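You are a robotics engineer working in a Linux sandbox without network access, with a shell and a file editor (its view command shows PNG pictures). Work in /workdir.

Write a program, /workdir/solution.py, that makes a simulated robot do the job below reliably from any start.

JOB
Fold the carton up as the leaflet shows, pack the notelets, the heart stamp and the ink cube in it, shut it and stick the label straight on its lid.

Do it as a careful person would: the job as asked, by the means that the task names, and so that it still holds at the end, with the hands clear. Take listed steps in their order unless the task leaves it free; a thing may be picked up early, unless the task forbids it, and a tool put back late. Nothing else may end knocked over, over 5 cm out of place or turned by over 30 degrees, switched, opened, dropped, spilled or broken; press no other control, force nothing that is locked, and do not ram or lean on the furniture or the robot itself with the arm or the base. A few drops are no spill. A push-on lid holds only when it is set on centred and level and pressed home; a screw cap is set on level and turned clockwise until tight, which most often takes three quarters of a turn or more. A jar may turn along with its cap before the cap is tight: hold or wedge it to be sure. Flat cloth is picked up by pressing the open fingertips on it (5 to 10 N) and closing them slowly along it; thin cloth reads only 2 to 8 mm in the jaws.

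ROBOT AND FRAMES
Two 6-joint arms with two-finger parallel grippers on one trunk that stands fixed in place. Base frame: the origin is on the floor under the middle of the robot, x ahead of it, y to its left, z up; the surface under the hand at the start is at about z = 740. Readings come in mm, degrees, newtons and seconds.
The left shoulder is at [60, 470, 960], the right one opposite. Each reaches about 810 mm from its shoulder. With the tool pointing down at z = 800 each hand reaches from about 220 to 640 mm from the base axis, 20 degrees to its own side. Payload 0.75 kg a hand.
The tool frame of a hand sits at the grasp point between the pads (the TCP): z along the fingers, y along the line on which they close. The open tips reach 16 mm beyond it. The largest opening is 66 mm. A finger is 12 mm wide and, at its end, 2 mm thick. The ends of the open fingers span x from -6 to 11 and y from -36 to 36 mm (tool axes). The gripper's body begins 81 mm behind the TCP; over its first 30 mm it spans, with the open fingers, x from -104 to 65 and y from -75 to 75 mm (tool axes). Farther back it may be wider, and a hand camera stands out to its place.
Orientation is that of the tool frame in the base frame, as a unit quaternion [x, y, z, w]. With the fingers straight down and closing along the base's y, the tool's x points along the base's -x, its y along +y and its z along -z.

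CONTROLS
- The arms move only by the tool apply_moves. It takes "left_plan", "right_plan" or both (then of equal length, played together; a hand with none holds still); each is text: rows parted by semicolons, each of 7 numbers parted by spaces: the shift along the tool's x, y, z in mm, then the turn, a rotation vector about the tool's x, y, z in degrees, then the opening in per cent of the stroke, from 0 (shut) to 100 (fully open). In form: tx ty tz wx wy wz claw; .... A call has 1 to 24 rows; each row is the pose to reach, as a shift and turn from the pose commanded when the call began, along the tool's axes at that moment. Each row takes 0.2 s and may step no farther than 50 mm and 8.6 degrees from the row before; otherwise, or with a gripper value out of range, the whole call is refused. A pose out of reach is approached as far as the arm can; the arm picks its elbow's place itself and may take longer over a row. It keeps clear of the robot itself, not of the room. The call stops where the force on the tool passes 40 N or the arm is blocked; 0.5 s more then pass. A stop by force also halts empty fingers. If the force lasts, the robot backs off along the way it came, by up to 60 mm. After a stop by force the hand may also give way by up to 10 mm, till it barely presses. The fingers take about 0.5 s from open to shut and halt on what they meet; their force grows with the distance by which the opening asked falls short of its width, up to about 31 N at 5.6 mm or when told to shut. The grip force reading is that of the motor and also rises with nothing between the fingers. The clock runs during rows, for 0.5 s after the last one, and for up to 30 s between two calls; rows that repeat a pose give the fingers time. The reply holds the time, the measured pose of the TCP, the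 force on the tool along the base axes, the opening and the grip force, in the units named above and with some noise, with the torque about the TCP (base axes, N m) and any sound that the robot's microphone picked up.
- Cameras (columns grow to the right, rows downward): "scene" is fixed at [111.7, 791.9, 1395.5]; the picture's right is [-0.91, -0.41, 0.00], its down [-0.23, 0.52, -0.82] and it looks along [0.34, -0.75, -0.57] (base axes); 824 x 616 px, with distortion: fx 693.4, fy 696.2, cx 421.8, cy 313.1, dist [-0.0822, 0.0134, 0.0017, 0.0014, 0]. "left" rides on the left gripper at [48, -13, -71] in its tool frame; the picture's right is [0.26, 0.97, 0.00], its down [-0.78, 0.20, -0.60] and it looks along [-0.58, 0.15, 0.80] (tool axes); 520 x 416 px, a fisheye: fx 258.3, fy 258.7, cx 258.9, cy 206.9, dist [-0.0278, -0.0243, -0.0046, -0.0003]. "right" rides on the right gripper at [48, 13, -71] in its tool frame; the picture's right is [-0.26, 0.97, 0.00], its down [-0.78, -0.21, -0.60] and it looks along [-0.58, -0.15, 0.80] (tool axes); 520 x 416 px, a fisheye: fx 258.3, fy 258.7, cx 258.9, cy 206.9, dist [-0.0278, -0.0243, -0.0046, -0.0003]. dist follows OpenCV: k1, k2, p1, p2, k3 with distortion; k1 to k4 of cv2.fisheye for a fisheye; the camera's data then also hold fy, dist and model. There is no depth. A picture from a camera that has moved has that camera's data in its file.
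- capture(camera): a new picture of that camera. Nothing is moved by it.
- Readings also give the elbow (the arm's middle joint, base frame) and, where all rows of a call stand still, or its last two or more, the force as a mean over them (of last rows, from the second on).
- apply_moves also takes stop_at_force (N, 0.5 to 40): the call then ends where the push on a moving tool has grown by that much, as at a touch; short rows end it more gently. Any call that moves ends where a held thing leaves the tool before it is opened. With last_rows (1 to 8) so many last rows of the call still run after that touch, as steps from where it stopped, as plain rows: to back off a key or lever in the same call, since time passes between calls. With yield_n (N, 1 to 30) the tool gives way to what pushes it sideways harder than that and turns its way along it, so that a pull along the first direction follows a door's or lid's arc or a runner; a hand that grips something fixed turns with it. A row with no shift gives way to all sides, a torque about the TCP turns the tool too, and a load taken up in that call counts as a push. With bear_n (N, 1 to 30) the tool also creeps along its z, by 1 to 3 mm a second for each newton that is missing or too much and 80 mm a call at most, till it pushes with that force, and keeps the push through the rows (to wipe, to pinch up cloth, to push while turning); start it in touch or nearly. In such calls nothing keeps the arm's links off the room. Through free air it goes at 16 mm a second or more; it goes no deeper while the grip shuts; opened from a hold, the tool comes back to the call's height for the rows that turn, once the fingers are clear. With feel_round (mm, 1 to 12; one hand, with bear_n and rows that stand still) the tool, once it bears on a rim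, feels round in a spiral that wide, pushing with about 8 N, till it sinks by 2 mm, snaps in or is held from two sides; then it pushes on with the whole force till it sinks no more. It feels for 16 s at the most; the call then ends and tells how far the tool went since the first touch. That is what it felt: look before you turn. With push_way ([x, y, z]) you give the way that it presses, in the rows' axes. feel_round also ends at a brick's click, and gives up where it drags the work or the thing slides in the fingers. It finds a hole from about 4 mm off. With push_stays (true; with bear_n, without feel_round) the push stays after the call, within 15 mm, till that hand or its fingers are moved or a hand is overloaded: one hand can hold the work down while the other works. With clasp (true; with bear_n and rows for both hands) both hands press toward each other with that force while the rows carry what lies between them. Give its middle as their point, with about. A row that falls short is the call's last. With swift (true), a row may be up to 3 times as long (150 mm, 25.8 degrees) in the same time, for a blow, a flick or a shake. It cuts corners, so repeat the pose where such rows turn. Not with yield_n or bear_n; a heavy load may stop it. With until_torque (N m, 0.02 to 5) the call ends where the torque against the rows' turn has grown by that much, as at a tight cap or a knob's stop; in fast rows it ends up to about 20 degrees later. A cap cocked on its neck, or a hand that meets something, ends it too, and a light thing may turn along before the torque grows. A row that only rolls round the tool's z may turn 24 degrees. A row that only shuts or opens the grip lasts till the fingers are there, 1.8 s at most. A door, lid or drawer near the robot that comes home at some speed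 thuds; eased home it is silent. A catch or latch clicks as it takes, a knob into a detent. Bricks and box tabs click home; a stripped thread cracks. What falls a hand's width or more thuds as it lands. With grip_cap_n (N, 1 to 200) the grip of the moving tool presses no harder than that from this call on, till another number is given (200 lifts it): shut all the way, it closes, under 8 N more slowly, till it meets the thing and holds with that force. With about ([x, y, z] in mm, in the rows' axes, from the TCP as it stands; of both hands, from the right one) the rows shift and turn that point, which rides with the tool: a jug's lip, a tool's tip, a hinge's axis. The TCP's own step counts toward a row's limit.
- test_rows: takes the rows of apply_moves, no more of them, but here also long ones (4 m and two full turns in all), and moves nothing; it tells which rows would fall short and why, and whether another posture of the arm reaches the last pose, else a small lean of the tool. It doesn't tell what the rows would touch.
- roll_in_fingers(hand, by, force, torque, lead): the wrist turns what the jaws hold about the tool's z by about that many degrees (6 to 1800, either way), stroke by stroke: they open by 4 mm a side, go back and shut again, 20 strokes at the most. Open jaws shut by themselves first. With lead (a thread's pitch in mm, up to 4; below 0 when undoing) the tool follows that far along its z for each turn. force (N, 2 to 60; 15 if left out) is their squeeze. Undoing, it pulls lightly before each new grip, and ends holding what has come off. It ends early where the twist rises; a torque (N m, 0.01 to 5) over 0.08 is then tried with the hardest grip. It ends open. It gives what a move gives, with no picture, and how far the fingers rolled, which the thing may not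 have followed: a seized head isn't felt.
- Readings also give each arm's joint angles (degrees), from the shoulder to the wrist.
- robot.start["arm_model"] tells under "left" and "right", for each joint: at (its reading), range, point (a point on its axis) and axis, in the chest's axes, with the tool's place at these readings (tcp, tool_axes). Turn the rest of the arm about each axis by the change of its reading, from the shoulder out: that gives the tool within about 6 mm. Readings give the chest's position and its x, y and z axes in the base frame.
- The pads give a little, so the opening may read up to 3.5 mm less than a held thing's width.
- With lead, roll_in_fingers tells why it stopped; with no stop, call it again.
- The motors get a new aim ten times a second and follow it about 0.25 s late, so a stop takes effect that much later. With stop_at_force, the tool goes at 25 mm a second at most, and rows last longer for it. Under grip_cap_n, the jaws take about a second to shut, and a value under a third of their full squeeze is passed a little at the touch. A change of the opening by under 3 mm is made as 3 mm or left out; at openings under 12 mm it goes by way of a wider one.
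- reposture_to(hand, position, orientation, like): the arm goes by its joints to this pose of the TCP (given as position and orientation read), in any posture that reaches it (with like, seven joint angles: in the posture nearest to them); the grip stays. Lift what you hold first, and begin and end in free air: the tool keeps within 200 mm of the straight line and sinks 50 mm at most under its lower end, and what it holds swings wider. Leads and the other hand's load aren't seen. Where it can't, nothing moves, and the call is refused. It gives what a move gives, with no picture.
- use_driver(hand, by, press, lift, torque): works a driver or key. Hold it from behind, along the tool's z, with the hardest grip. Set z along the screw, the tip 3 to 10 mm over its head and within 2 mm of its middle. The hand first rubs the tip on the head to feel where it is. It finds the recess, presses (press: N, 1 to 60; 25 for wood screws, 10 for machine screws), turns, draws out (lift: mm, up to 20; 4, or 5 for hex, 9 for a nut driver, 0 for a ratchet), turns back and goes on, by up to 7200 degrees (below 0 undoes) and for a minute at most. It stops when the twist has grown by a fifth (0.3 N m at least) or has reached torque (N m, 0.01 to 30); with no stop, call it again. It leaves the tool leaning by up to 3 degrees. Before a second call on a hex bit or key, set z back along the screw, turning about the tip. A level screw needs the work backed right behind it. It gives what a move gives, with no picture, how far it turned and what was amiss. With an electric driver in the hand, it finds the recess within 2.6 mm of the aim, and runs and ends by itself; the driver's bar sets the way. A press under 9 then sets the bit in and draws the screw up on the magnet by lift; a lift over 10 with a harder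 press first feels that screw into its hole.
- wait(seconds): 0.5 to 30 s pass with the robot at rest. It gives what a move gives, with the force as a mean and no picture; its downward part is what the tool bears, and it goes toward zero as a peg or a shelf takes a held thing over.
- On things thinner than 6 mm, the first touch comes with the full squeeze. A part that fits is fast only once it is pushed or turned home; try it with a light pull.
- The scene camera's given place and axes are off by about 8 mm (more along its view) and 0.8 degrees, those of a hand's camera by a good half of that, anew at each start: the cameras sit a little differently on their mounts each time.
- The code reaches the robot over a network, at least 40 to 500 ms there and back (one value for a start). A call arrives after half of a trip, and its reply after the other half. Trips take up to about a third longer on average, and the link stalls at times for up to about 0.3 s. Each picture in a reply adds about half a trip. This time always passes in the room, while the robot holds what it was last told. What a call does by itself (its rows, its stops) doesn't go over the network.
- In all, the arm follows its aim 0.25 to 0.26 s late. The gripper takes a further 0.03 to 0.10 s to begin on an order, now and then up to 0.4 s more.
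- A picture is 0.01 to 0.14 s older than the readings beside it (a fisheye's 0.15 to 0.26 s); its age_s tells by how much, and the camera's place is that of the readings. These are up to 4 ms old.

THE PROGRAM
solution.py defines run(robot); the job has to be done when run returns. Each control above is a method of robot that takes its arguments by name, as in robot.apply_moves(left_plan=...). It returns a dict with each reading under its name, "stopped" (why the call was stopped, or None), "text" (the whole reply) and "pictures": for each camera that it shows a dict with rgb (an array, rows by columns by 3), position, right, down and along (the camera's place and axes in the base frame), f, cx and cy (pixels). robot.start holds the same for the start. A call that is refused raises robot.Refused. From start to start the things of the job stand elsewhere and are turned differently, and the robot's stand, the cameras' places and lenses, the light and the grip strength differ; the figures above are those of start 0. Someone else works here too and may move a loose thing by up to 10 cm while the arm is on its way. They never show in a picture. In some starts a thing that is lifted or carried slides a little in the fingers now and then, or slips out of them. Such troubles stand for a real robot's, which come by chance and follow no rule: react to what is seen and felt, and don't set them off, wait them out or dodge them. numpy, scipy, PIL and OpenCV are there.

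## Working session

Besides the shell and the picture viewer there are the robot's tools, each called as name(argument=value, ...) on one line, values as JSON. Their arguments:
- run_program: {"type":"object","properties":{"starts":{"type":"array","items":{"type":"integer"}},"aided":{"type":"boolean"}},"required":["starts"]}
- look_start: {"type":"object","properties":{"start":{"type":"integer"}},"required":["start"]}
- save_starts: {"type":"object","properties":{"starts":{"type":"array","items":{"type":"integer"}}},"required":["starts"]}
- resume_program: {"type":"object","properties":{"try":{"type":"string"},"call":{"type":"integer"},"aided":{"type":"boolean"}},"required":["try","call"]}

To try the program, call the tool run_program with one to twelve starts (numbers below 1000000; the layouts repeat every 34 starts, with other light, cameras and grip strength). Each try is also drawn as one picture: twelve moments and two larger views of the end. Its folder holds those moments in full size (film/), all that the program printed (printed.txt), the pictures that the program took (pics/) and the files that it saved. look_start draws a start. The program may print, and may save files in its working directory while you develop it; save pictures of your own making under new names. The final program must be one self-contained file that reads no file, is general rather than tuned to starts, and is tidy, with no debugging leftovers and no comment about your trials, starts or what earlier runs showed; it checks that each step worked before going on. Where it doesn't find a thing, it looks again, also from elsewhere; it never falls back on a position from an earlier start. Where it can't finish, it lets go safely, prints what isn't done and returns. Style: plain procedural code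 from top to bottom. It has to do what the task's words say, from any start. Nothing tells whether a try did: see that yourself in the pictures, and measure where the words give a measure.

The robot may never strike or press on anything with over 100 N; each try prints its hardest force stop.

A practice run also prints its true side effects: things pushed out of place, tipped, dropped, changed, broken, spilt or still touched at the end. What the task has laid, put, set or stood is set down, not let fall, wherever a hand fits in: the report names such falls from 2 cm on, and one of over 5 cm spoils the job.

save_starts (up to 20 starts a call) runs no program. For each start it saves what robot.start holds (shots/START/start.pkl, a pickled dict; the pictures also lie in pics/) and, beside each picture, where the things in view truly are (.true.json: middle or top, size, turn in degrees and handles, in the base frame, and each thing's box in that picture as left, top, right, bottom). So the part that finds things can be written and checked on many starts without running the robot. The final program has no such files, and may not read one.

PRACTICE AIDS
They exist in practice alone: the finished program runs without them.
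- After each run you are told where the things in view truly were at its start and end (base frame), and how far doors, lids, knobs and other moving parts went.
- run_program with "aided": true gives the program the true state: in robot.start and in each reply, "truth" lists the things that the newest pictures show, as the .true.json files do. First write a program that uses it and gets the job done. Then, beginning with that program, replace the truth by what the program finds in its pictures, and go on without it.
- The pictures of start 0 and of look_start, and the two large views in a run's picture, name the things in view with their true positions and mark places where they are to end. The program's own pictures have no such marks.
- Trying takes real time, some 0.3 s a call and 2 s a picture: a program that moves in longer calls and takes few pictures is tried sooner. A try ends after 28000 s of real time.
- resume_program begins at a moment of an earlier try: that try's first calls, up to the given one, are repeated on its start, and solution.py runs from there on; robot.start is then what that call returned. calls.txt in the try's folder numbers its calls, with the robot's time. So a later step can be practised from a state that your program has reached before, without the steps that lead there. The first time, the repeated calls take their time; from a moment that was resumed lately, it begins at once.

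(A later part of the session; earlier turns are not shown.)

```bash
cd /workdir/f; cat e.py
```

```text
# ---------------------------------------------------------------- the first look round

# Views as (mm ahead, mm to the hand's own side, height, lean to that side, lean ahead, the camera's side)
HIGH_VIEWS = [(-20, 110, 280, 0, 0, -90), (0, 130, 170, 15, 0, 0), (-20, 70, 160, 22, -12, -50)]
LOW_VIEWS = [(0, 40, 60, 22, 12, -55), (0, 30, 60, 28, -10, 50), (-10, 20, 60, 18, 30, 0)]
ASIDE = (-10, 310, 290, 0, 0, -90)


def view_pose(h, view, x=350, y=0):
    s, (ahead, aside, z, du, dv, az) = SIDE[h], view
    return over(x + ahead, y - s * aside, z, tilt(s * du, dv, 90 - s * (90 - az)))


def stand_aside(h):
    travel(h, view_pose(h, ASIDE))


def take_views(views, x=350, y=0):
    """Pictures from both hands in turn, while the other stands aside."""
    pics = []
    for h in HANDS:
        for pose in [view_pose(h, view, x, y) for view in views]:
            if is_free(h, pose):
                travel(h, pose)
                pics.append(look(h))
        stand_aside(h)
    return pics


def map_things(pics):
    for pic in pics:
        pic['pose'] = camera_pose(pic['hand'], pic['q'])
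    map_table(pics)
    for name in SIZE:
        search(name, pics)


def survey():
    """Find everything on the table, and measure the arms and the cameras on the flat blank."""
    pics, fitted, places = [], [], []
    for h in sorted(HANDS, key=lambda h: -abs(now(h)[0][1])):
        stand_aside(h)
        pics.append(look(h))
    pics += take_views(HIGH_VIEWS)
    for pic in pics:
        place = search_place(pic, {})[0]
        if place is not None and fit_rim(pic, place):
            fitted.append(pic)
            places.append(place)
    if min(sum(pic['hand'] == h for pic in fitted) for h in HANDS) < 2:
        raise Failed('the flat carton is not seen well')
    groups = [(np.median(places, 0), fitted)]
    place, misfit = calibrate(groups)
    if misfit > 2.5:
        raise Failed('the pictures of the flat carton do not agree')
    S['place'] = place
    map_things(pics)
    for pic in take_views(LOW_VIEWS, np.clip(place[0], 320, 400), np.clip(place[1], -80, 80)):
        found = search_place(pic, {}, place)[0]
        if found is not None and fit_rim(pic, found):
            if np.linalg.norm(found - place) > 14:
                place = found
                groups.append((place, []))
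            groups[-1][1].append(pic)
    S['place'], misfit = calibrate(groups)
    if misfit > 2.5:
        raise Failed('the pictures of the flat carton do not agree')
    map_things(pics)


# ---------------------------------------------------------------- watching the carton

def parked(h):
    return at(SIDE[h] * 190, 0, 150, tilt(SIDE[h] * 10, 0, own(h)), 100)


def front_view(h):
    return at(SIDE[h] * 150, -30, 130, tilt(SIDE[h] * 8, 0, -90), 100)


def along_wing(h):
    return at(SIDE[h] * 80, -40, 130, tilt(SIDE[h] * 8, 0, -90), 100)


def visit(h, pose):
    """Travel to a view, unless the hand is about there or cannot be; True if it is there."""
    p, R = aim(h)
    if np.linalg.norm(p - pose[0]) < 25 and np.linalg.norm(to_vec(R.T @ pose[1])) < 8:
        return True
    for view in (pose, back(pose, 0, 50), (pose[0] + [50, 0, 20],) + pose[1:], (pose[0] + [-50, -SIDE[h] * 50, 20],) + pose[1:]):
        if is_free(h, view, 10):
            travel(h, view)
            return True
    return False


def observe(h, view=parked, also=None):
    """Look at the carton with one hand, from one view or two, and update its place and angles; returns how far it has moved."""
    before, more = S['place'], [look(h)] if also and visit(h, also(h)) else []
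    for pose in (view and view(h), front_view(h) if view is parked else parked(h), view_pose(h, HIGH_VIEWS[0])):
        if pose and not visit(h, pose):
            continue
        pic = look(h)
        fit = track([pic] + more, before, S['angles'], S['unsure'])
        if fit[2] < 0.75 or np.linalg.norm(fit[0] - before) > 12:
            found = search_place(pic, S['angles'], before)[0]
            if found is not None:
                fit = max(fit, track([pic] + more, found, S['angles'], S['unsure']), key=lambda fit: fit[2])
        if fit[2] > 0.55:
            S['place'], S['angles'] = fit[:2]
            return np.linalg.norm((S['place'] - before) * [1, 1, 1.5])
        more = []
    raise Failed('the carton does not look as it should')


# ---------------------------------------------------------------- holding the carton down and dragging it

def on_flap(h):
    return at(SIDE[h] * 143, 0, 4, tilt(SIDE[h] * 20, 0, own(h)), 100)


def on_base(h):
    return at(SIDE[h] * 17, -8, 4, tilt(SIDE[h] * 17, 0, 90 + SIDE[h] * 68), 0)


def on_side(h):
    """The fingers astride a side wall; once the carton is packed they lean away from where the tuck flap will swing."""
    v, z, lean = (-12, 35, -33) if len(S['packed']) == 3 else (-10, 32, -25)
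    return at(SIDE[h] * 73, v, z, tilt(0, lean, -90), 60)


def on_wall(h):
    return at(SIDE[h] * 32, -46, 32, tilt(SIDE[h] * 15, 0, own(h)), 50)


def on_outer(h):
    """The shut fingertips on a flat outer wall, with the hand turned to suit the arm and not the carton."""
    origin, M = frame(S['place'])
    x, y, _ = origin + SIDE[h] * 112 * M[:, 0]
    return opened(over(x, y, 2.5, tilt(SIDE[h] * 15, np.clip((340 - x) / 8, -20, 15), own(h))), 0)


def on_floor(h):
    return at(SIDE[h] * 15, 0, 2.5, tilt(SIDE[h] * 12, 0, own(h)), 100 if max(S['angles']['front'], S['angles']['back']) < 20 else 66)


def on_floor_across(h):
    return at(0, 0, 2.5, tilt(0, 12 if S['place'][0] < 330 else -8, -90), 100)


def on_lid(h):
    return at(0, 0, 51, tilt(SIDE[h] * 5, 0, own(h)), 100)


def on_board(h):
    """The shut fingertips on a free part of the parts board, well away from the carton."""
    (centre, R, half), carton = S['things']['board'], cKDTree(carton_points())
    spots = sorted(product((-52, 52), (-115, -45, 45, 115)), key=lambda spot: 2 * abs(spot[1]) - carton.query(centre + R @ [*spot, half[2]])[0])
    for x, y, _ in (centre + R @ [*spot, 0] for spot in spots):
        for lean in (0, 20):
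            pose = opened(over(x, y, BOARD[2] + 2, tilt(0, -lean, -90)), 0)
            if is_free(h, back(pose, 0, 8), 7) and is_free(h, back(pose, 25, 50), 7):
                return pose
    raise Failed('there is no room for a finger on the parts board')


CLAMPS = (on_side, on_wall)


def touch(h, spot, force):
    """Bring a hand to a spot, watched by the other if that is free, and push down or clamp there."""
    if not S['holds']:
        visit(OTHER[h], parked(OTHER[h]))
    travel(h, back(spot(h), 25, 50))
    if not S['holds'] and observe(OTHER[h]) > 15:
        raise Failed('the carton has been moved')
    S['holds'][h], pose = spot, spot(h)
    go(h, back(pose, 0, 8), step=25, rest=0)
    go(h, pose, step=4, rest=0)
    if spot in CLAMPS:
        go(h, opened(pose, 0), rest=3, grip_cap_n=20)
        if spot is on_side and not 2 < opening(h) < 10:
            raise Failed('the side wall is not between the fingers')
    press(h, [0, 0, -force], shares=(0.25, 0.5, 0.75, 1))


def release():
    """Take the hands that hold the carton off it."""
    holds, S['holds'] = S['holds'], {}
    for h, spot in holds.items():
        press(h, [0, 0, 2])
        pose = now(h) + (55 if spot in CLAMPS else S['grip'][h],)
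        if spot in CLAMPS:
            path = [back(pose, distance) for distance in (0, 0, 0, 8, 18, 32, 45)]
            path += [(path[-1][0] + SIDE[h] * aside * frame(S['place'])[1][:, 0],) + pose[1:] for aside in (15, 35)]
        else:
            path = [back(pose, 0, z) for z in (5, 12, 30, 60)]
        follow({h: path}, rest=0, grip_cap_n=200)
    for h in holds:
        visit(h, parked(h))


def pinned():
    """Whether the parts board lies on a flap of the flat blank."""
    return S['angles']['front'] < 80 and box_gap(carton_points(), *S['things']['board']).min() < 4


def drag_ways():
    """The ways {hand: spot} to take hold of the carton for dragging it, and whether each can also turn it."""
    angles = S['angles']
    floors = [on_floor, on_floor_across] if angles['back'] < 20 else [on_floor]
    if angles['lid'] > 75:
        return [({h: on_lid}, False) for h in HANDS]
    if min(angles['left top'], angles['right top']) > 80:
        return [({h: spot}, True) for spot in CLAMPS for h in HANDS]
    if angles['front'] > 80:
        return [({h: on_wall}, True) for h in HANDS] + [({h: on_floor}, False) for h in HANDS]
    if pinned():
        return [({'left': spot, 'right': on_board}, False) for spot in floors + [on_outer]]
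    return [(dict.fromkeys(HANDS, on_outer), True)] + [({h: spot}, False) for spot in floors for h in HANDS]


def drag(goal, way):
    """Slide the carton to a place."""
    release()
    forces = {h: {on_side: 1, on_wall: 1, on_lid: 8, on_board: 10}.get(spot, 20 if pinned() else 12) for h, spot in way.items()}
    for h, spot in way.items():
        touch(h, spot, forces[h])
    for h in set(HANDS) - set(way):
        stand_aside(h)
    move, paths, push = goal - S['place'], {}, {}
    n = int(max(np.linalg.norm(move[:2]) / 12, abs(move[2]) / 3)) + 2
    turns, shifts = carried(S['place'] + np.outer(np.arange(1, n + 1) / n, move))
    for h in (h for h in way if way[h] is not on_board):
        p, R = now(h)
        paths[h] = [(M @ p + t, M @ R, S['grip'][h]) for M, t in zip(turns, shifts)]
        taut = SIDE[h] * 0.2 * frame(goal)[1][:, 0] * (way[h] is on_outer)
        push[h] = forces[h] * (0.3 * unit(paths[h][-1][0] - p + 1e-6) + taut - [0, 0, 1]), TIP
    follow(paths, push=push)
    S['place'] = goal
    release()
    observe(next(iter(way)))


# ---------------------------------------------------------------- choosing where the carton lies for a step

def carried(places):
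    """The turns and shifts that take the carton from where it is to each of these places."""
    origin, M = frame(S['place'])
    turns = Rot.from_rotvec(places[:, 2:] * [0, 0, 1], degrees=True).as_matrix() @ M.T
    return turns, np.c_[places[:, :2], np.full(len(places), TABLE)] - turns @ origin


def joint_ease(needs, places):
    """For each place of the carton, the degrees that the joints have to spare on these paths [(hand, poses)]."""
    turns, shifts = carried(places)
    ease = []
    for h, path in needs:
        p, R = [np.array([pose[k] for pose in path]) for k in (0, 1)]
        q, spare = postures(h, p @ turns.transpose(0, 2, 1) + shifts[:, None], turns[:, None] @ R)
        jump = abs(np.diff(q, axis=1)).max((1, 2), initial=0)
        ease.append(np.minimum(np.minimum(spare - 1.5, q[..., 4] / 2 - 4).min(1), 100 - jump))
    return np.min(ease, 0)


def hand_ease(needs, place):
    """The millimetres that the hands have to spare to the things round the carton, with the carton at this place."""
    (turn,), (shift,) = carried(place[None])
    balls = np.vstack([hand_at(h, pose) for h, path in needs for pose in path])
    return (clearance(balls[:, :3] @ turn.T + shift) - balls[:, 3]).min() - 4


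def price(ease):
    return 20 * np.exp(-np.maximum(ease, -30) / 3)


def drag_plans():
    """The places that the carton may be dragged to, its own first, and for each the effort and the way of holding it."""
    yaws = np.r_[S['place'][2], np.arange(-130, -49, 10)]
    places = np.vstack([S['place'], np.stack(np.meshgrid(np.arange(260, 481, 12.0), np.arange(-200, 201, 16.0), yaws), -1).reshape(-1, 3)])
    ways, efforts = [way for way in drag_ways() if not set(way[0]) & set(S['load'])], []
    for way, turns in ways:
        needs = holding(way)
        ease = joint_ease(needs, places)
        ease = np.minimum(ease, min(ease[0], hand_ease(needs, places[0])))
        efforts.append(price(2 * ease) + (3 if turns else np.where(places[:, 2] == yaws[0], 4, np.inf)))
    effort = np.min(efforts, 0) + np.linalg.norm((places - places[0]) * [1, 1, 2], axis=1) / 120
    effort[0] = 0
    for place in S['shunned']:
        effort += 8 * (np.linalg.norm((places - place) * [1, 1, 2], axis=1) < 35)
    return places, effort, [ways[k][0] for k in np.argmin(efforts, 0)]


def holding(way):
    return [(h, [spot(h), back(spot(h), 25, 50)]) for h, spot in way.items() if spot is not on_board]


def best_place(needs, places, effort, ways, gap=2):
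    """The cost of doing these paths at the best of the places, with this gap round the carton, and the number of that place."""
    joints, best = joint_ease(needs, places), (np.inf, None)
    turns, shifts = placed(S['place'], S['angles'])
    points = (np.einsum('nij,nj->ni', turns[EDGE_PANEL], EDGE_POINT) + shifts[EDGE_PANEL])[::2]
    touching = (clearance(points) < 3).sum()
    for i in np.argsort(price(joints) + effort):
        if price(joints[i]) + effort[i] >= min(best[0], 200):
            break
        turns, shifts = carried(S['place'] + np.outer(np.arange(1, 11) / 10, places[i] - S['place']))
        moved = points @ turns.transpose(0, 2, 1) + shifts[:, None]
        ease = min(joints[i], clearance(moved[-1]).min() - gap, moved[-1][moved[-1][:, 2] < TABLE + 5, 0].min() - S['table edge'] + 12)
        if price(ease) + effort[i] < best[0]:
            total = price(min(ease, hand_ease(needs + holding(ways[i] if i else {}), places[i]))) + effort[i]
            if total < best[0] and (clearance(moved) < 3).sum(1).max() <= 1.2 * touching:
                best = total, i
    return best


def arrange(options, needs, extra=lambda option: 0):
    """Of several ways to do a step, pick the easiest and drag the carton to where it can be done; needs(option) gives its paths."""
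    for attempt in range(5):
        (places, effort, ways), best = drag_plans(), (200, None, None)
        effort[1:] += 2 * attempt
        for option in sorted(options, key=extra):
            if extra(option) < best[0]:
                cost, i = best_place(needs(option), places, effort, ways)
                best = min(best, (cost + extra(option), i, option), key=lambda plan: plan[0])
        cost, i, option = best
        if cost > 14 and (attempt == 0 or pinned()):
            # First bring the carton to where it has room and can be turned.
            turning = dict.fromkeys(HANDS, on_outer) if S['angles']['front'] < 80 else drag_ways()[0][0]
            i = best_place(holding(turning), places, effort / 4, ways, 14)[1] or i
        if i is None:
            break
        if i == 0:
            return option
        drag(places[i], ways[i])
    raise Failed('the carton cannot be brought to a place with room for this')


def carry(h, path):
    """Take a loaded hand to the start of path() over the carton, with the other hand watching whether that has moved."""
    for _ in range(3):
        if joint_ease([(h, path())], S['place'][None])[0] < 0 or hand_ease([(h, path())], S['place']) < -2:
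            arrange([h], lambda h: [(h, path())])
        visit(OTHER[h], parked(OTHER[h]))
        travel(h, path()[0])
        if observe(OTHER[h]) < 8:
            return
    raise Failed('the carton does not lie still')


def prepare(hands, paths, spot):
    """Arrange the carton for one of these hands to follow its paths while the other holds it at a spot; returns the working hand."""
    holds = {h: {OTHER[h]: spot} for h in hands}
    h = arrange(hands, lambda h: [(h, path) for path in paths(h)] + holding(holds[h]), lambda h: 2 * (S['holds'] != holds[h]))
    if S['holds'] != holds[h]:
        release()
        touch(OTHER[h], spot, 5 if spot is on_side else 21)
    return h
```

```bash
cd /workdir/f; cat a.py b.py
```

```text
import re
from functools import lru_cache
from itertools import product

import numpy as np
import cv2
from scipy.optimize import least_squares, minimize
from scipy.spatial import cKDTree
from scipy.spatial.distance import cdist
from scipy.spatial.transform import Rotation as Rot

HANDS = ('left', 'right')
SIDE = {'left': -1, 'right': 1}          # the sign of u on each hand's side of the carton
OTHER = {'left': 'right', 'right': 'left'}
JOINTS = [0, 1, 3, 4, 5, 6]
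UPPER_ARM, FOREARM, HAND, ELBOW = 305.9, 300.0, 200.0, 11.2   # three lengths, and the elbow's reading when it is straight
TABLE = 740.0
CARD = 1.5
DOWN = np.diag([-1.0, 1.0, -1.0])
TIP = np.array([2.7, 0.0, 16.5])         # middle of the shut fingertips, tool axes
STICK = np.array([0.12, 0.72, 0.46, 0.16, 0.20, 0.19])   # degrees that a joint trails its command
SAG = np.array([0.0, 1.05, 0.48, -0.07, 0.0, 0.0])       # degrees that it hangs below its command
STIFF = np.array([43.0, 265.0, 227.0, 78.0, 37.0, 10.4])  # N m per radian
S = {}


class Failed(Exception):
    pass


# ---------------------------------------------------------------- geometry

def unit(v):
    v = np.asarray(v, float)
    return v / np.linalg.norm(v)


def rot(axis, deg):
    if isinstance(axis, str):
        axis = np.eye(3)['xyz'.index(axis)]
    return cv2.Rodrigues(unit(axis) * np.radians(deg))[0]


def from_vec(deg):
    return cv2.Rodrigues(np.radians(np.asarray(deg, float)))[0]


def to_vec(R):
    return Rot.from_matrix(R).as_rotvec(degrees=True)


def axes(z, y):
    """Tool axes with the fingers along z that close as nearly along y as they can."""
    z = unit(z)
    x = unit(np.cross(y, z))
    return np.column_stack([x, np.cross(z, x), z])


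# ---------------------------------------------------------------- the arms

def forward(h, q, jacobian=False):
    m = S['model'][h]
    R, t, points, ways = np.eye(3), np.zeros(3), [], []
    for point, axis, turn in zip(m['point'], m['axis'], np.radians(q - m['at'])):
        points.append(R @ point + t)
        ways.append(R @ axis)
        r = cv2.Rodrigues(axis * turn)[0]
        t = t + R @ (point - r @ point)
        R = R @ r
    p = R @ m['tcp'] + t
    if jacobian:
        return p, R @ m['axes'], np.vstack([np.cross(ways, p - np.array(points)).T, 100 * np.array(ways).T]), points
    return p, R @ m['axes']


def inverse(h, p, R, q):
    """Joint angles near q for a pose, and by how much they miss it."""
    q = np.array(q, float)
    for _ in range(40):
        p0, R0, J, _ = forward(h, q, True)
        miss = np.r_[p - p0, 100 * np.radians(to_vec(R @ R0.T))]
        if np.linalg.norm(miss) < 0.01:
            break
        step = np.linalg.solve(J.T @ J + np.eye(6), J.T @ miss)
        q += np.degrees(step) * 0.4 / max(0.4, abs(step).max())
    return q, np.linalg.norm(miss)


def next_joints(h, p, R, q):
    """Like inverse, for the next row of a path: near a straight wrist the forearm rolls little and the hand leans a bit instead."""
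    start, q = q, np.array(q, float)
    for _ in range(25):
        p0, R0, J, _ = forward(h, q, True)
        J[:3] += np.cross(J[3:].T / 100, R0 @ TIP).T
        drag = 40 * max(0, 1 - abs(q[4] - S['offset'][h][4]) / 20)
        J = np.vstack([J, np.eye(6)[3] * drag])
        miss = np.r_[p - p0 + (R - R0) @ TIP, 100 * np.radians(to_vec(R @ R0.T)), drag * np.radians(start[3] - q[3])]
        step = np.linalg.solve(J.T @ J + np.eye(6), J.T @ miss)
        q += np.degrees(step) * 0.4 / max(0.4, abs(step).max())
        if abs(step).max() < 1e-5:
            break
    return q, max(np.linalg.norm(miss[:3]), np.linalg.norm(miss[3:6]) / 14)


def margin(h, q):
    limits = S['model'][h]['range']
    return np.minimum(q - limits[:, 0], limits[:, 1] - q).min(-1)


def postures(h, p, R):
    """The joint angles of the usual posture for any array of poses, and the degrees (or millimetres of reach) to spare."""
    x, y, z = np.moveaxis(p - HAND * R[..., 2] - S['model'][h]['point'][1], -1, 0)
    heading, out = np.arctan2(y, x), np.hypot(x, y)
    span = np.hypot(out, z)
    upper = np.arctan2(z, out) + np.arccos(np.clip((span ** 2 + UPPER_ARM ** 2 - FOREARM ** 2) / (2 * UPPER_ARM * span), -1, 1))
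    fore = np.arctan2(z - UPPER_ARM * np.sin(upper), out - UPPER_ARM * np.cos(upper))
    along = np.stack([np.cos(fore) * np.cos(heading), np.cos(fore) * np.sin(heading), np.sin(fore)], -1)
    across = np.stack([-np.sin(heading), np.cos(heading), 0 * heading], -1)
    W = np.stack([along, across, np.cross(across, along)], -2) @ R
    roll, bend, spin = np.arctan2(W[..., 1, 2], W[..., 2, 2]), np.arccos(np.clip(W[..., 0, 2], -1, 1)), np.arctan2(W[..., 0, 1], -W[..., 0, 0])
    q = np.degrees(np.stack([SIDE[h] * heading, -upper, upper - fore, SIDE[h] * roll, bend, SIDE[h] * spin], -1))
    q += np.array([0, 90 - ELBOW, ELBOW, 0, 0, 0]) - S['offset'][h]
    return q, np.minimum(margin(h, q), UPPER_ARM + FOREARM - 3 - span)


def read_pose(h):
    r = S['reply']
    return np.array(r[h + '_position'], float), Rot.from_quat(r[h + '_orientation']).as_matrix()


def read_joints(h):
    return inverse(h, *read_pose(h), np.array(S['reply'][h + '_joint angles'])[JOINTS])[0]


def opening(h):
    return S['reply'][h + '_width']


def wait(seconds):
    S['reply'] = S['robot'].wait(seconds=seconds)


def now(h):
    """Where the tool truly is."""
    return forward(h, read_joints(h) + S['offset'][h])


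def begin(robot):
    S.update(robot=robot, reply=robot.start, model={}, offset={}, mount={}, command={}, joints={}, lead={}, trim={}, grip={},
             adrift=set(HANDS), clicked=False, load={}, holds={}, packed=[], lean=dict.fromkeys(HANDS, 1.6), shunned=[], tint={},
             place=np.array([350.0, 0.0, -90.0]), angles=dict.fromkeys(NAMES[1:], 0.0), unsure={},
             things={'stand': box((-10, 0, 645), 0, (400, 2000, 400))})
    S['given mount'] = {}
    chest = np.array(robot.start['chest position'])
    for h in HANDS:
        m = robot.start['arm_model'][h]
        S['model'][h] = dict(at=np.array(m['at'])[JOINTS], range=np.array(m['range'])[JOINTS],
                             point=np.array(m['point'])[JOINTS] + chest, axis=[unit(m['axis'][j]) for j in JOINTS],
                             tcp=m['tcp'] + chest, axes=Rot.from_matrix(np.transpose(m['tool_axes'])).as_matrix())
        p, R = read_pose(h)
        c, Rc = given_pose(robot.start['pictures'][h])
        S['mount'][h] = S['given mount'][h] = (R.T @ (c - p), R.T @ Rc)
        S['offset'][h] = np.zeros(6)
        S['command'][h] = (p, R)
        S['joints'][h] = read_joints(h)
        S['lead'][h] = np.zeros(6)
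        S['trim'][h] = np.zeros(6)
        S['grip'][h] = 100.0


def aim(h):
    """The true pose that the hand was last sent to."""
    return forward(h, S['joints'][h] + S['offset'][h])


def restate(h):
    """Give a hand its commanded pose anew: after a stop the robot counts from where the hand is."""
    p, R = S['command'][h]
    try:
        S['reply'] = S['robot'].reposture_to(hand=h, position=list(p), orientation=list(Rot.from_matrix(R).as_quat()),
                                             like=S['reply'][h + '_joint angles'])
    except S['robot'].Refused:
        return
    S['adrift'].discard(h)
    if S['reply']['stopped']:
        S['adrift'].update(HANDS)


def send(rows, **options):
    """Play rows of commanded poses (p, R, grip), for one hand or both."""
    while all(rows.values()):
        fine = {h: [S['command'][h] + (S['grip'][h],)] for h in rows}
        for row in zip(*rows.values()):
            count = max(len(between(fine[h][-1], pose, 49, 8.4, np.zeros(3))) for h, pose in zip(rows, row))
            for h, pose in zip(rows, row):
                fine[h] += between(fine[h][-1], pose, 49, 8.4, np.zeros(3), count)
        plans = {h + '_plan': '; '.join(' '.join('%.3f' % v for v in np.r_[R0.T @ (p - p0), to_vec(R0.T @ R), g]) for p, R, g in poses[:24])
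                 for h, ((p0, R0, _), *poses) in fine.items()}
        S['reply'] = reply = S['robot'].apply_moves(**plans, **options)
        S['clicked'] |= 'click' in str(reply.get('heard'))
        stop = reply['stopped']
        done = int(re.search(r'row (\d+)', stop)[1]) if stop and 'row' in stop else 24
        for h, poses in fine.items():
            p, R, S['grip'][h] = poses[:done + 1][-1]
            S['command'][h], rows[h] = (p, R), poses[done + 1:]
        if stop and 'left the tool' in stop:
            # Card that springs from between the fingers is no reason to end.
            S['adrift'].update(HANDS)
            for h in HANDS * 3:
                if h in S['adrift']:
                    restate(h)
            for h in list(S['adrift']):
                wanted, S['command'][h] = S['command'][h], forward(h, read_joints(h) - SAG)
                send({h: [wanted + (S['grip'][h],)]})
        elif stop or any('out of reach' in key for key in reply):
            for h in HANDS:
                S['joints'][h], S['lead'][h] = read_joints(h), np.zeros(6)
                S['command'][h] = forward(h, S['joints'][h] - SAG)
            S['adrift'].update(HANDS)
            raise Failed(stop or 'a pose was out of reach')


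def strain(h, q, force, point=TIP):
    """How far the joints' commands must lie ahead for a point of the tool to push with this force."""
    _, R, J, _ = forward(h, q + S['offset'][h], True)
    return np.degrees(J.T @ np.r_[force, np.cross(R @ point, force) / 100] / 1000 / STIFF)


def press(h, force, point=TIP, shares=(1,)):
    """Stay where the hand is and push with this force."""
    q = S['joints'][h] = read_joints(h)
    S['lead'][h] = np.zeros(6)
    send({h: [forward(h, q - SAG + strain(h, q, share * np.array(force, float), point)) + (S['grip'][h],) for share in shares]})


def follow(paths, rest=1, push={}, **options):
    """Take the hands through true poses (p, R, grip), one to a row, leading each joint by its friction."""
    rows, ends = {}, {}
    count = max(map(len, paths.values())) + rest
    for h, path in paths.items():
        q, lead, rows[h] = S['joints'][h], S['lead'][h], []
        for p, R, g in path:
            new, miss = next_joints(h, p, R, q + S['offset'][h])
            new -= S['offset'][h]
            if miss > 1 or margin(h, new) < 1.2:
                raise Failed('the %s hand does not reach %s %s' % (h, np.round(p), np.round(new)))
            lead = np.clip(lead + 4 * (new - q), -STICK, STICK)
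            q = new
            rows[h].append(forward(h, q + lead - SAG + S['trim'][h] + (strain(h, q, *push[h]) if h in push else 0)) + (g,))
        rows[h] += rows[h][-1:] * (count - len(path))
        ends[h] = q, lead
    for h in ends:
        S['joints'][h], S['lead'][h] = ends[h]
    send(rows, **options)


def between(a, b, step=25.0, turn=6.0, point=TIP, least=1):
    """Poses from a (left out) to b, with the given point of the tool on a straight line."""
    start, end = a[0] + a[1] @ point, b[0] + b[1] @ point
    w = to_vec(a[1].T @ b[1])
    n = int(max(least, np.ceil(np.linalg.norm(end - start) / step), np.ceil(np.linalg.norm(w) / turn)))
    path = []
    for t in np.arange(1, n + 1) / n:
        R = a[1] @ from_vec(w * t)
        path.append((start + t * (end - start) - R @ point, R, b[2]))
    return path


def route(h, poses, step=25.0, turn=6.0):
    """Rows through the poses (p, R) or (p, R, grip), from where the hand was last sent."""
    path, last = [], aim(h) + (S['grip'][h],)
    for pose in poses:
        pose = (np.asarray(pose[0], float), pose[1], pose[2] if len(pose) > 2 else last[2])
        path += between(last, pose, step, turn)
        last = pose
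    return path


def go(h, *poses, step=25.0, turn=6.0, **options):
    follow({h: route(h, poses, step, turn)}, **options)


def settle(h, within=0.8, tries=4):
    """In free air, nudge the joints until the fingertips are where they were sent."""
    for _ in range(tries):
        (p, R), (p0, R0) = aim(h), now(h)
        if np.linalg.norm(p + R @ TIP - p0 - R0 @ TIP) < within:
            break
        miss = S['joints'][h] - read_joints(h)
        lead = S['lead'][h].copy()
        for j in np.flatnonzero(abs(miss) > 0.04):
            if lead[j] * np.sign(miss[j]) < 0.9 * STICK[j]:
                lead[j] = np.sign(miss[j]) * STICK[j]
                S['trim'][h][j] *= 0.5
            else:
                S['trim'][h][j] += 0.8 * miss[j]
        S['lead'][h] = lead
        send({h: [forward(h, S['joints'][h] + lead - SAG + S['trim'][h]) + (S['grip'][h],)] * 2})


# ---------------------------------------------------------------- the carton's panels

def mirrored(half):
    return half + [(-u, v) for u, v in half[::-1] if u]


# name: (parent, a point of its crease, the way from the crease to its free end, outline), all on the flat blank
PANELS = {
    'base': (None, (0, 0), (1, 0), mirrored([(75.7, -46), (75.7, 46)])),
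    'front': ('base', (0, -46), (0, -1), mirrored([(0, -86), (6, -88), (10.5, -92), (12, -95.5), (73.4, -95.5), (73.4, -46)])),
    'back': ('base', (0, 46), (0, 1), mirrored([(73.4, 46), (73.4, 96)])),
    'lid': ('back', (0, 96), (0, 1), mirrored([(67.5, 96), (67.5, 185.5)])),
    'tuck': ('lid', (0, 185.5), (0, 1), mirrored([(63, 185.5), (63, 208), (60, 219), (53, 226), (43, 229)])),
}
for hand, s in SIDE.items():
    for part, parent, u, corners in [
            ('front ear', 'front', 73.4, [(73.4, -93.5), (92, -93.5), (114.5, -79), (114.5, -53), (111, -49), (73.4, -49)]),
            ('back ear', 'back', 73.4, [(73.4, 49), (111, 49), (114.5, 53), (114.5, 79), (92, 93.5), (73.4, 93.5)]),
            ('outer', 'base', 75.7, [(75.7, -46.5), (125.7, -46.5), (125.7, 46.5), (75.7, 46.5)]),
            ('top', hand + ' outer', 125.7, [(125.7, -44), (130.6, -43.3), (130.6, 43.3), (125.7, 44)]),
            ('inner', hand + ' top', 130.6, [(130.6, -43.3), (179, -41), (179, 41), (130.6, 43.3)]),
            ('wing', 'lid', 67.5, [(67.5, 98), (76, 99), (90, 107), (100, 118), (107, 130), (109.5, 140), (109.5, 164), (67.5, 180)])]:
        PANELS[hand + ' ' + part] = (parent, (s * u, 0), (s, 0), [(s * a, b) for a, b in corners[::s]])


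def fold(angles):
    """For each panel, the turn and shift that take it from the flat blank to its place in the carton's frame."""
    poses = {None: (np.eye(3), np.zeros(3))}
    for name, (parent, point, way, _) in PANELS.items():
        R, t = poses[parent]
        r = rot([way[1], -way[0], 0], angles.get(name, 0.0))
        c = np.array([point[0], point[1], CARD / 2])
        poses[name] = (R @ r, t + R @ (c - r @ c))
    return poses


def spread(corners, step=5.0):
    corners = np.array(corners, 'float32')
    low, high = corners.min(0), corners.max(0)
    grid = np.stack(np.meshgrid(*[np.linspace(a, b, int((b - a) / step) + 2) for a, b in zip(low, high)]), -1).reshape(-1, 2)
    inside = [cv2.pointPolygonTest(corners, tuple(p), True) > -0.3 for p in grid.tolist()]
    return np.c_[grid[inside], np.full(sum(inside), CARD / 2)]


SKIN = {name: spread(panel[3]) for name, panel in PANELS.items()}


@lru_cache(None)
def hand_balls(h, width):
    """Balls (x, y, z, radius) in the tool's axes that fill the hand."""
    balls = []
    for side in (-1, 1):
        for s in (2, 7, 13, 20, 28, 37, 47, 58, 70, 84):
            r, wide = 1.2 + 0.15 * s, s if s < 80 else 45
            for x in np.linspace(-2.5 - 0.22 * wide + r, 8 + 0.3 * wide - r, 3):
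                balls.append((x, side * (width / 2 + r), 16.5 - s, r))
        balls += [(x, side * y, -97, 16) for x in (-14, 14) for y in (12, 36, 60)]
    balls += [(0, 0, z, 32) for z in (-112, -140, -170, -200)]
    balls += [(54, 14 * SIDE[h], -78, 11), (-50, 0, -127, 18), (-82, 0, -122, 28)]
    return np.array(balls)


# ---------------------------------------------------------------- moving through free air

def box(centre, yaw, size, slope=0):
    return np.array(centre, float), rot('z', yaw) @ rot('x', slope), np.array(size) / 2


def box_gap(points, centre, R, half):
    beyond = abs((points - centre) @ R) - half
    return np.linalg.norm(np.maximum(beyond, 0), axis=-1) + np.minimum(beyond.max(-1), 0)


def clearance(points):
    """How far points are from the nearest of the things round the carton; below zero inside one."""
    return np.min([box_gap(points, *thing) for thing in S['things'].values()], 0)


def hand_at(h, pose):
    balls = hand_balls(h, round(pose[2] * 0.66))
    return np.c_[balls[:, :3] @ pose[1].T + pose[0], balls[:, 3]]


def body(h, q, grip):
    """Balls that fill the hand, what it carries and the forearm, in the base frame."""
    p, R, _, joints = forward(h, q + S['offset'][h], True)
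    arm = [np.r_[joints[4] + (joints[2] - joints[4]) * k, 36] for k in np.linspace(0, 1, 8)]
    load = [np.r_[p + R @ [0, 0, 30 if S['load'][h][0] == 'label' else 6], 34]] if h in S['load'] else []
    return np.vstack([hand_at(h, (p, R, grip))] + arm + load)


def carton_points():
    origin, M = frame(S['place'])
    return np.vstack([SKIN[name] @ R.T + t for name, (R, t) in fold(S['angles']).items() if name]) @ M.T + origin


def apart(h, balls):
    """How far a hand's balls are from the other arm."""
    others = body(OTHER[h], S['joints'][OTHER[h]], S['grip'][OTHER[h]])
    return (cdist(balls[:, :3], others[:, :3]) - balls[:, 3:] - others[:, 3]).min()


def room(h, q, grip, tree):
    """How far the hand in this posture is from the nearest thing; the tree holds the carton's points."""
    balls = body(h, q, grip)
    gaps = [tree.query(balls[:, :3])[0], clearance(balls[:, :3]), balls[:, 2] - TABLE]
    return min((np.min(gaps, 0) - balls[:, 3]).min(), apart(h, balls))


def posture(h, p, R):
    q, spare = postures(h, p, R)
    return q if spare > 1.5 else None


def is_free(h, pose, least=15):
    q = posture(h, *pose[:2])
    return q is not None and room(h, q, pose[2], cKDTree(carton_points())) > least


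def swing(h, stops):
    """Joint angles, one set to a row, through the given ones."""
    rows = []
    for a, b in zip(stops, stops[1:]):
        (p0, R0), (p1, R1) = forward(h, a), forward(h, b)
        n = int(max(abs(b - a).max() / 7.5, np.linalg.norm(p1 - p0) / 42, np.linalg.norm(to_vec(R0.T @ R1)) / 7.5)) + 1
        rows += [a + (b - a) * t for t in np.arange(1, n + 1) / n]
    return rows


def travel(h, pose):
    """Take a hand to a pose by the shortest of several ways that keeps clear of things."""
    start, goal = S['joints'][h], posture(h, *pose[:2])
    if goal is None:
        raise Failed('the %s hand does not reach %s' % (h, np.round(pose[0])))
    grip = S['grip'][h] if h in S['load'] else pose[2]
    if OTHER[h] not in S['holds'] and apart(h, body(h, goal, grip)) < 10:
        stand_aside(OTHER[h])
    tree = cKDTree(carton_points())
    vias = []
    for q in (start, goal):
        p, R = forward(h, q + S['offset'][h])
        shifts = [[0, 0, 45], [0, 0, 100], [0, 0, 160], -50 * R[:, 2], [-25, -SIDE[h] * 70, 60], [-50, -SIDE[h] * 110, 130]]
        vias.append([[]] + [[v] for v in (posture(h, p + shift, R) for shift in shifts) if v is not None and v[4] > min(25, q[4] - 3)])
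    ways = sorted((swing(h, [start] + a + b + [goal]) for a in vias[0] for b in vias[1]), key=len)
    first, last = room(h, start, S['grip'][h], tree), room(h, goal, grip, tree)
    best = (-np.inf, None)
    for way in ways:
        spare = np.inf
        for i, q in enumerate(way):
            wanted = min(18, first + 3 * i, last + 3 * (len(way) - 1 - i))
            spare = min(spare, room(h, q, grip if i > 1 else S['grip'][h], tree) - wanted)
            if spare <= best[0]:
                break
        else:
            best = (spare, way)
        if best[0] > -2:
            break
    follow({h: [forward(h, q + S['offset'][h]) + (grip if i else S['grip'][h],) for i, q in enumerate(best[1] + [goal])]}, rest=0)
    (p, R), (p0, R0) = aim(h), now(h)
    if h in S['adrift'] or np.linalg.norm(p + R @ TIP - p0 - R0 @ TIP) > 25:
        restate(h)


# ---------------------------------------------------------------- poses at the carton

def frame(place):
    """Origin and axes of the carton (u to the right, v to the lid, z up) from x, y and yaw."""
    return np.array([place[0], place[1], TABLE]), rot('z', place[2])


def tilt(du, dv, az):
    """Tool axes in the carton's frame: the hand leans du degrees toward +u and dv toward +v; its camera is on the side az."""
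    z = unit([-np.tan(np.radians(du)), -np.tan(np.radians(dv)), -1])
    return axes(z, np.cross(z, [np.cos(np.radians(az)), np.sin(np.radians(az)), 0]))


def own(h):
    """The direction of a hand's own side in the carton's frame, in degrees."""
    return 90 - 90 * SIDE[h]


def at(u, v, z, R, grip=None, point=TIP):
    """The pose that puts a point of the tool at (u, v, z) of the carton's frame, with the axes R of that frame."""
    origin, M = frame(S['place'])
    return (origin + M @ [u, v, z] - M @ R @ point, M @ R) + (() if grip is None else (grip,))


def over(x, y, z, R):
    """The pose with the open fingertips z above a spot of the table, with axes R as for a carton that lies straight."""
    R = rot('z', -90) @ R
    return np.array([x, y, TABLE + z]) - R @ TIP, R, 100


def pad(R, way, width):
    """The tip of the finger that lies toward this way, in the tool's axes."""
    return TIP + [0, np.sign(R[:, 1] @ way) * width / 2, 0]


def finger_at(u, v, z, R, way, width):
    return at(u, v, z, R, width / 0.66, pad(R, way, width))


def back(pose, distance, up=0):
    """A pose drawn back along its fingers, and raised."""
    return (pose[0] - distance * pose[1][:, 2] + [0, 0, up],) + pose[1:]


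def opened(pose, width):
    return pose[:2] + (width / 0.66,)


def local(h, point=TIP):
    """Where a point of the tool is in the carton's frame."""
    (origin, M), (p, R) = frame(S['place']), now(h)
    return M.T @ (p + R @ point - origin)


def sweep(pose, who, marks, step):
    """The poses pose(who, mark) for marks in small steps on from the first of the given ones."""
    marks, path = np.array(marks, float), []
    for a, b in zip(marks, marks[1:]):
        n = int(np.linalg.norm(b - a) / step) + 1
        path += [pose(who, a + (b - a) * t) for t in np.arange(1, n + 1) / n]
    return path
```

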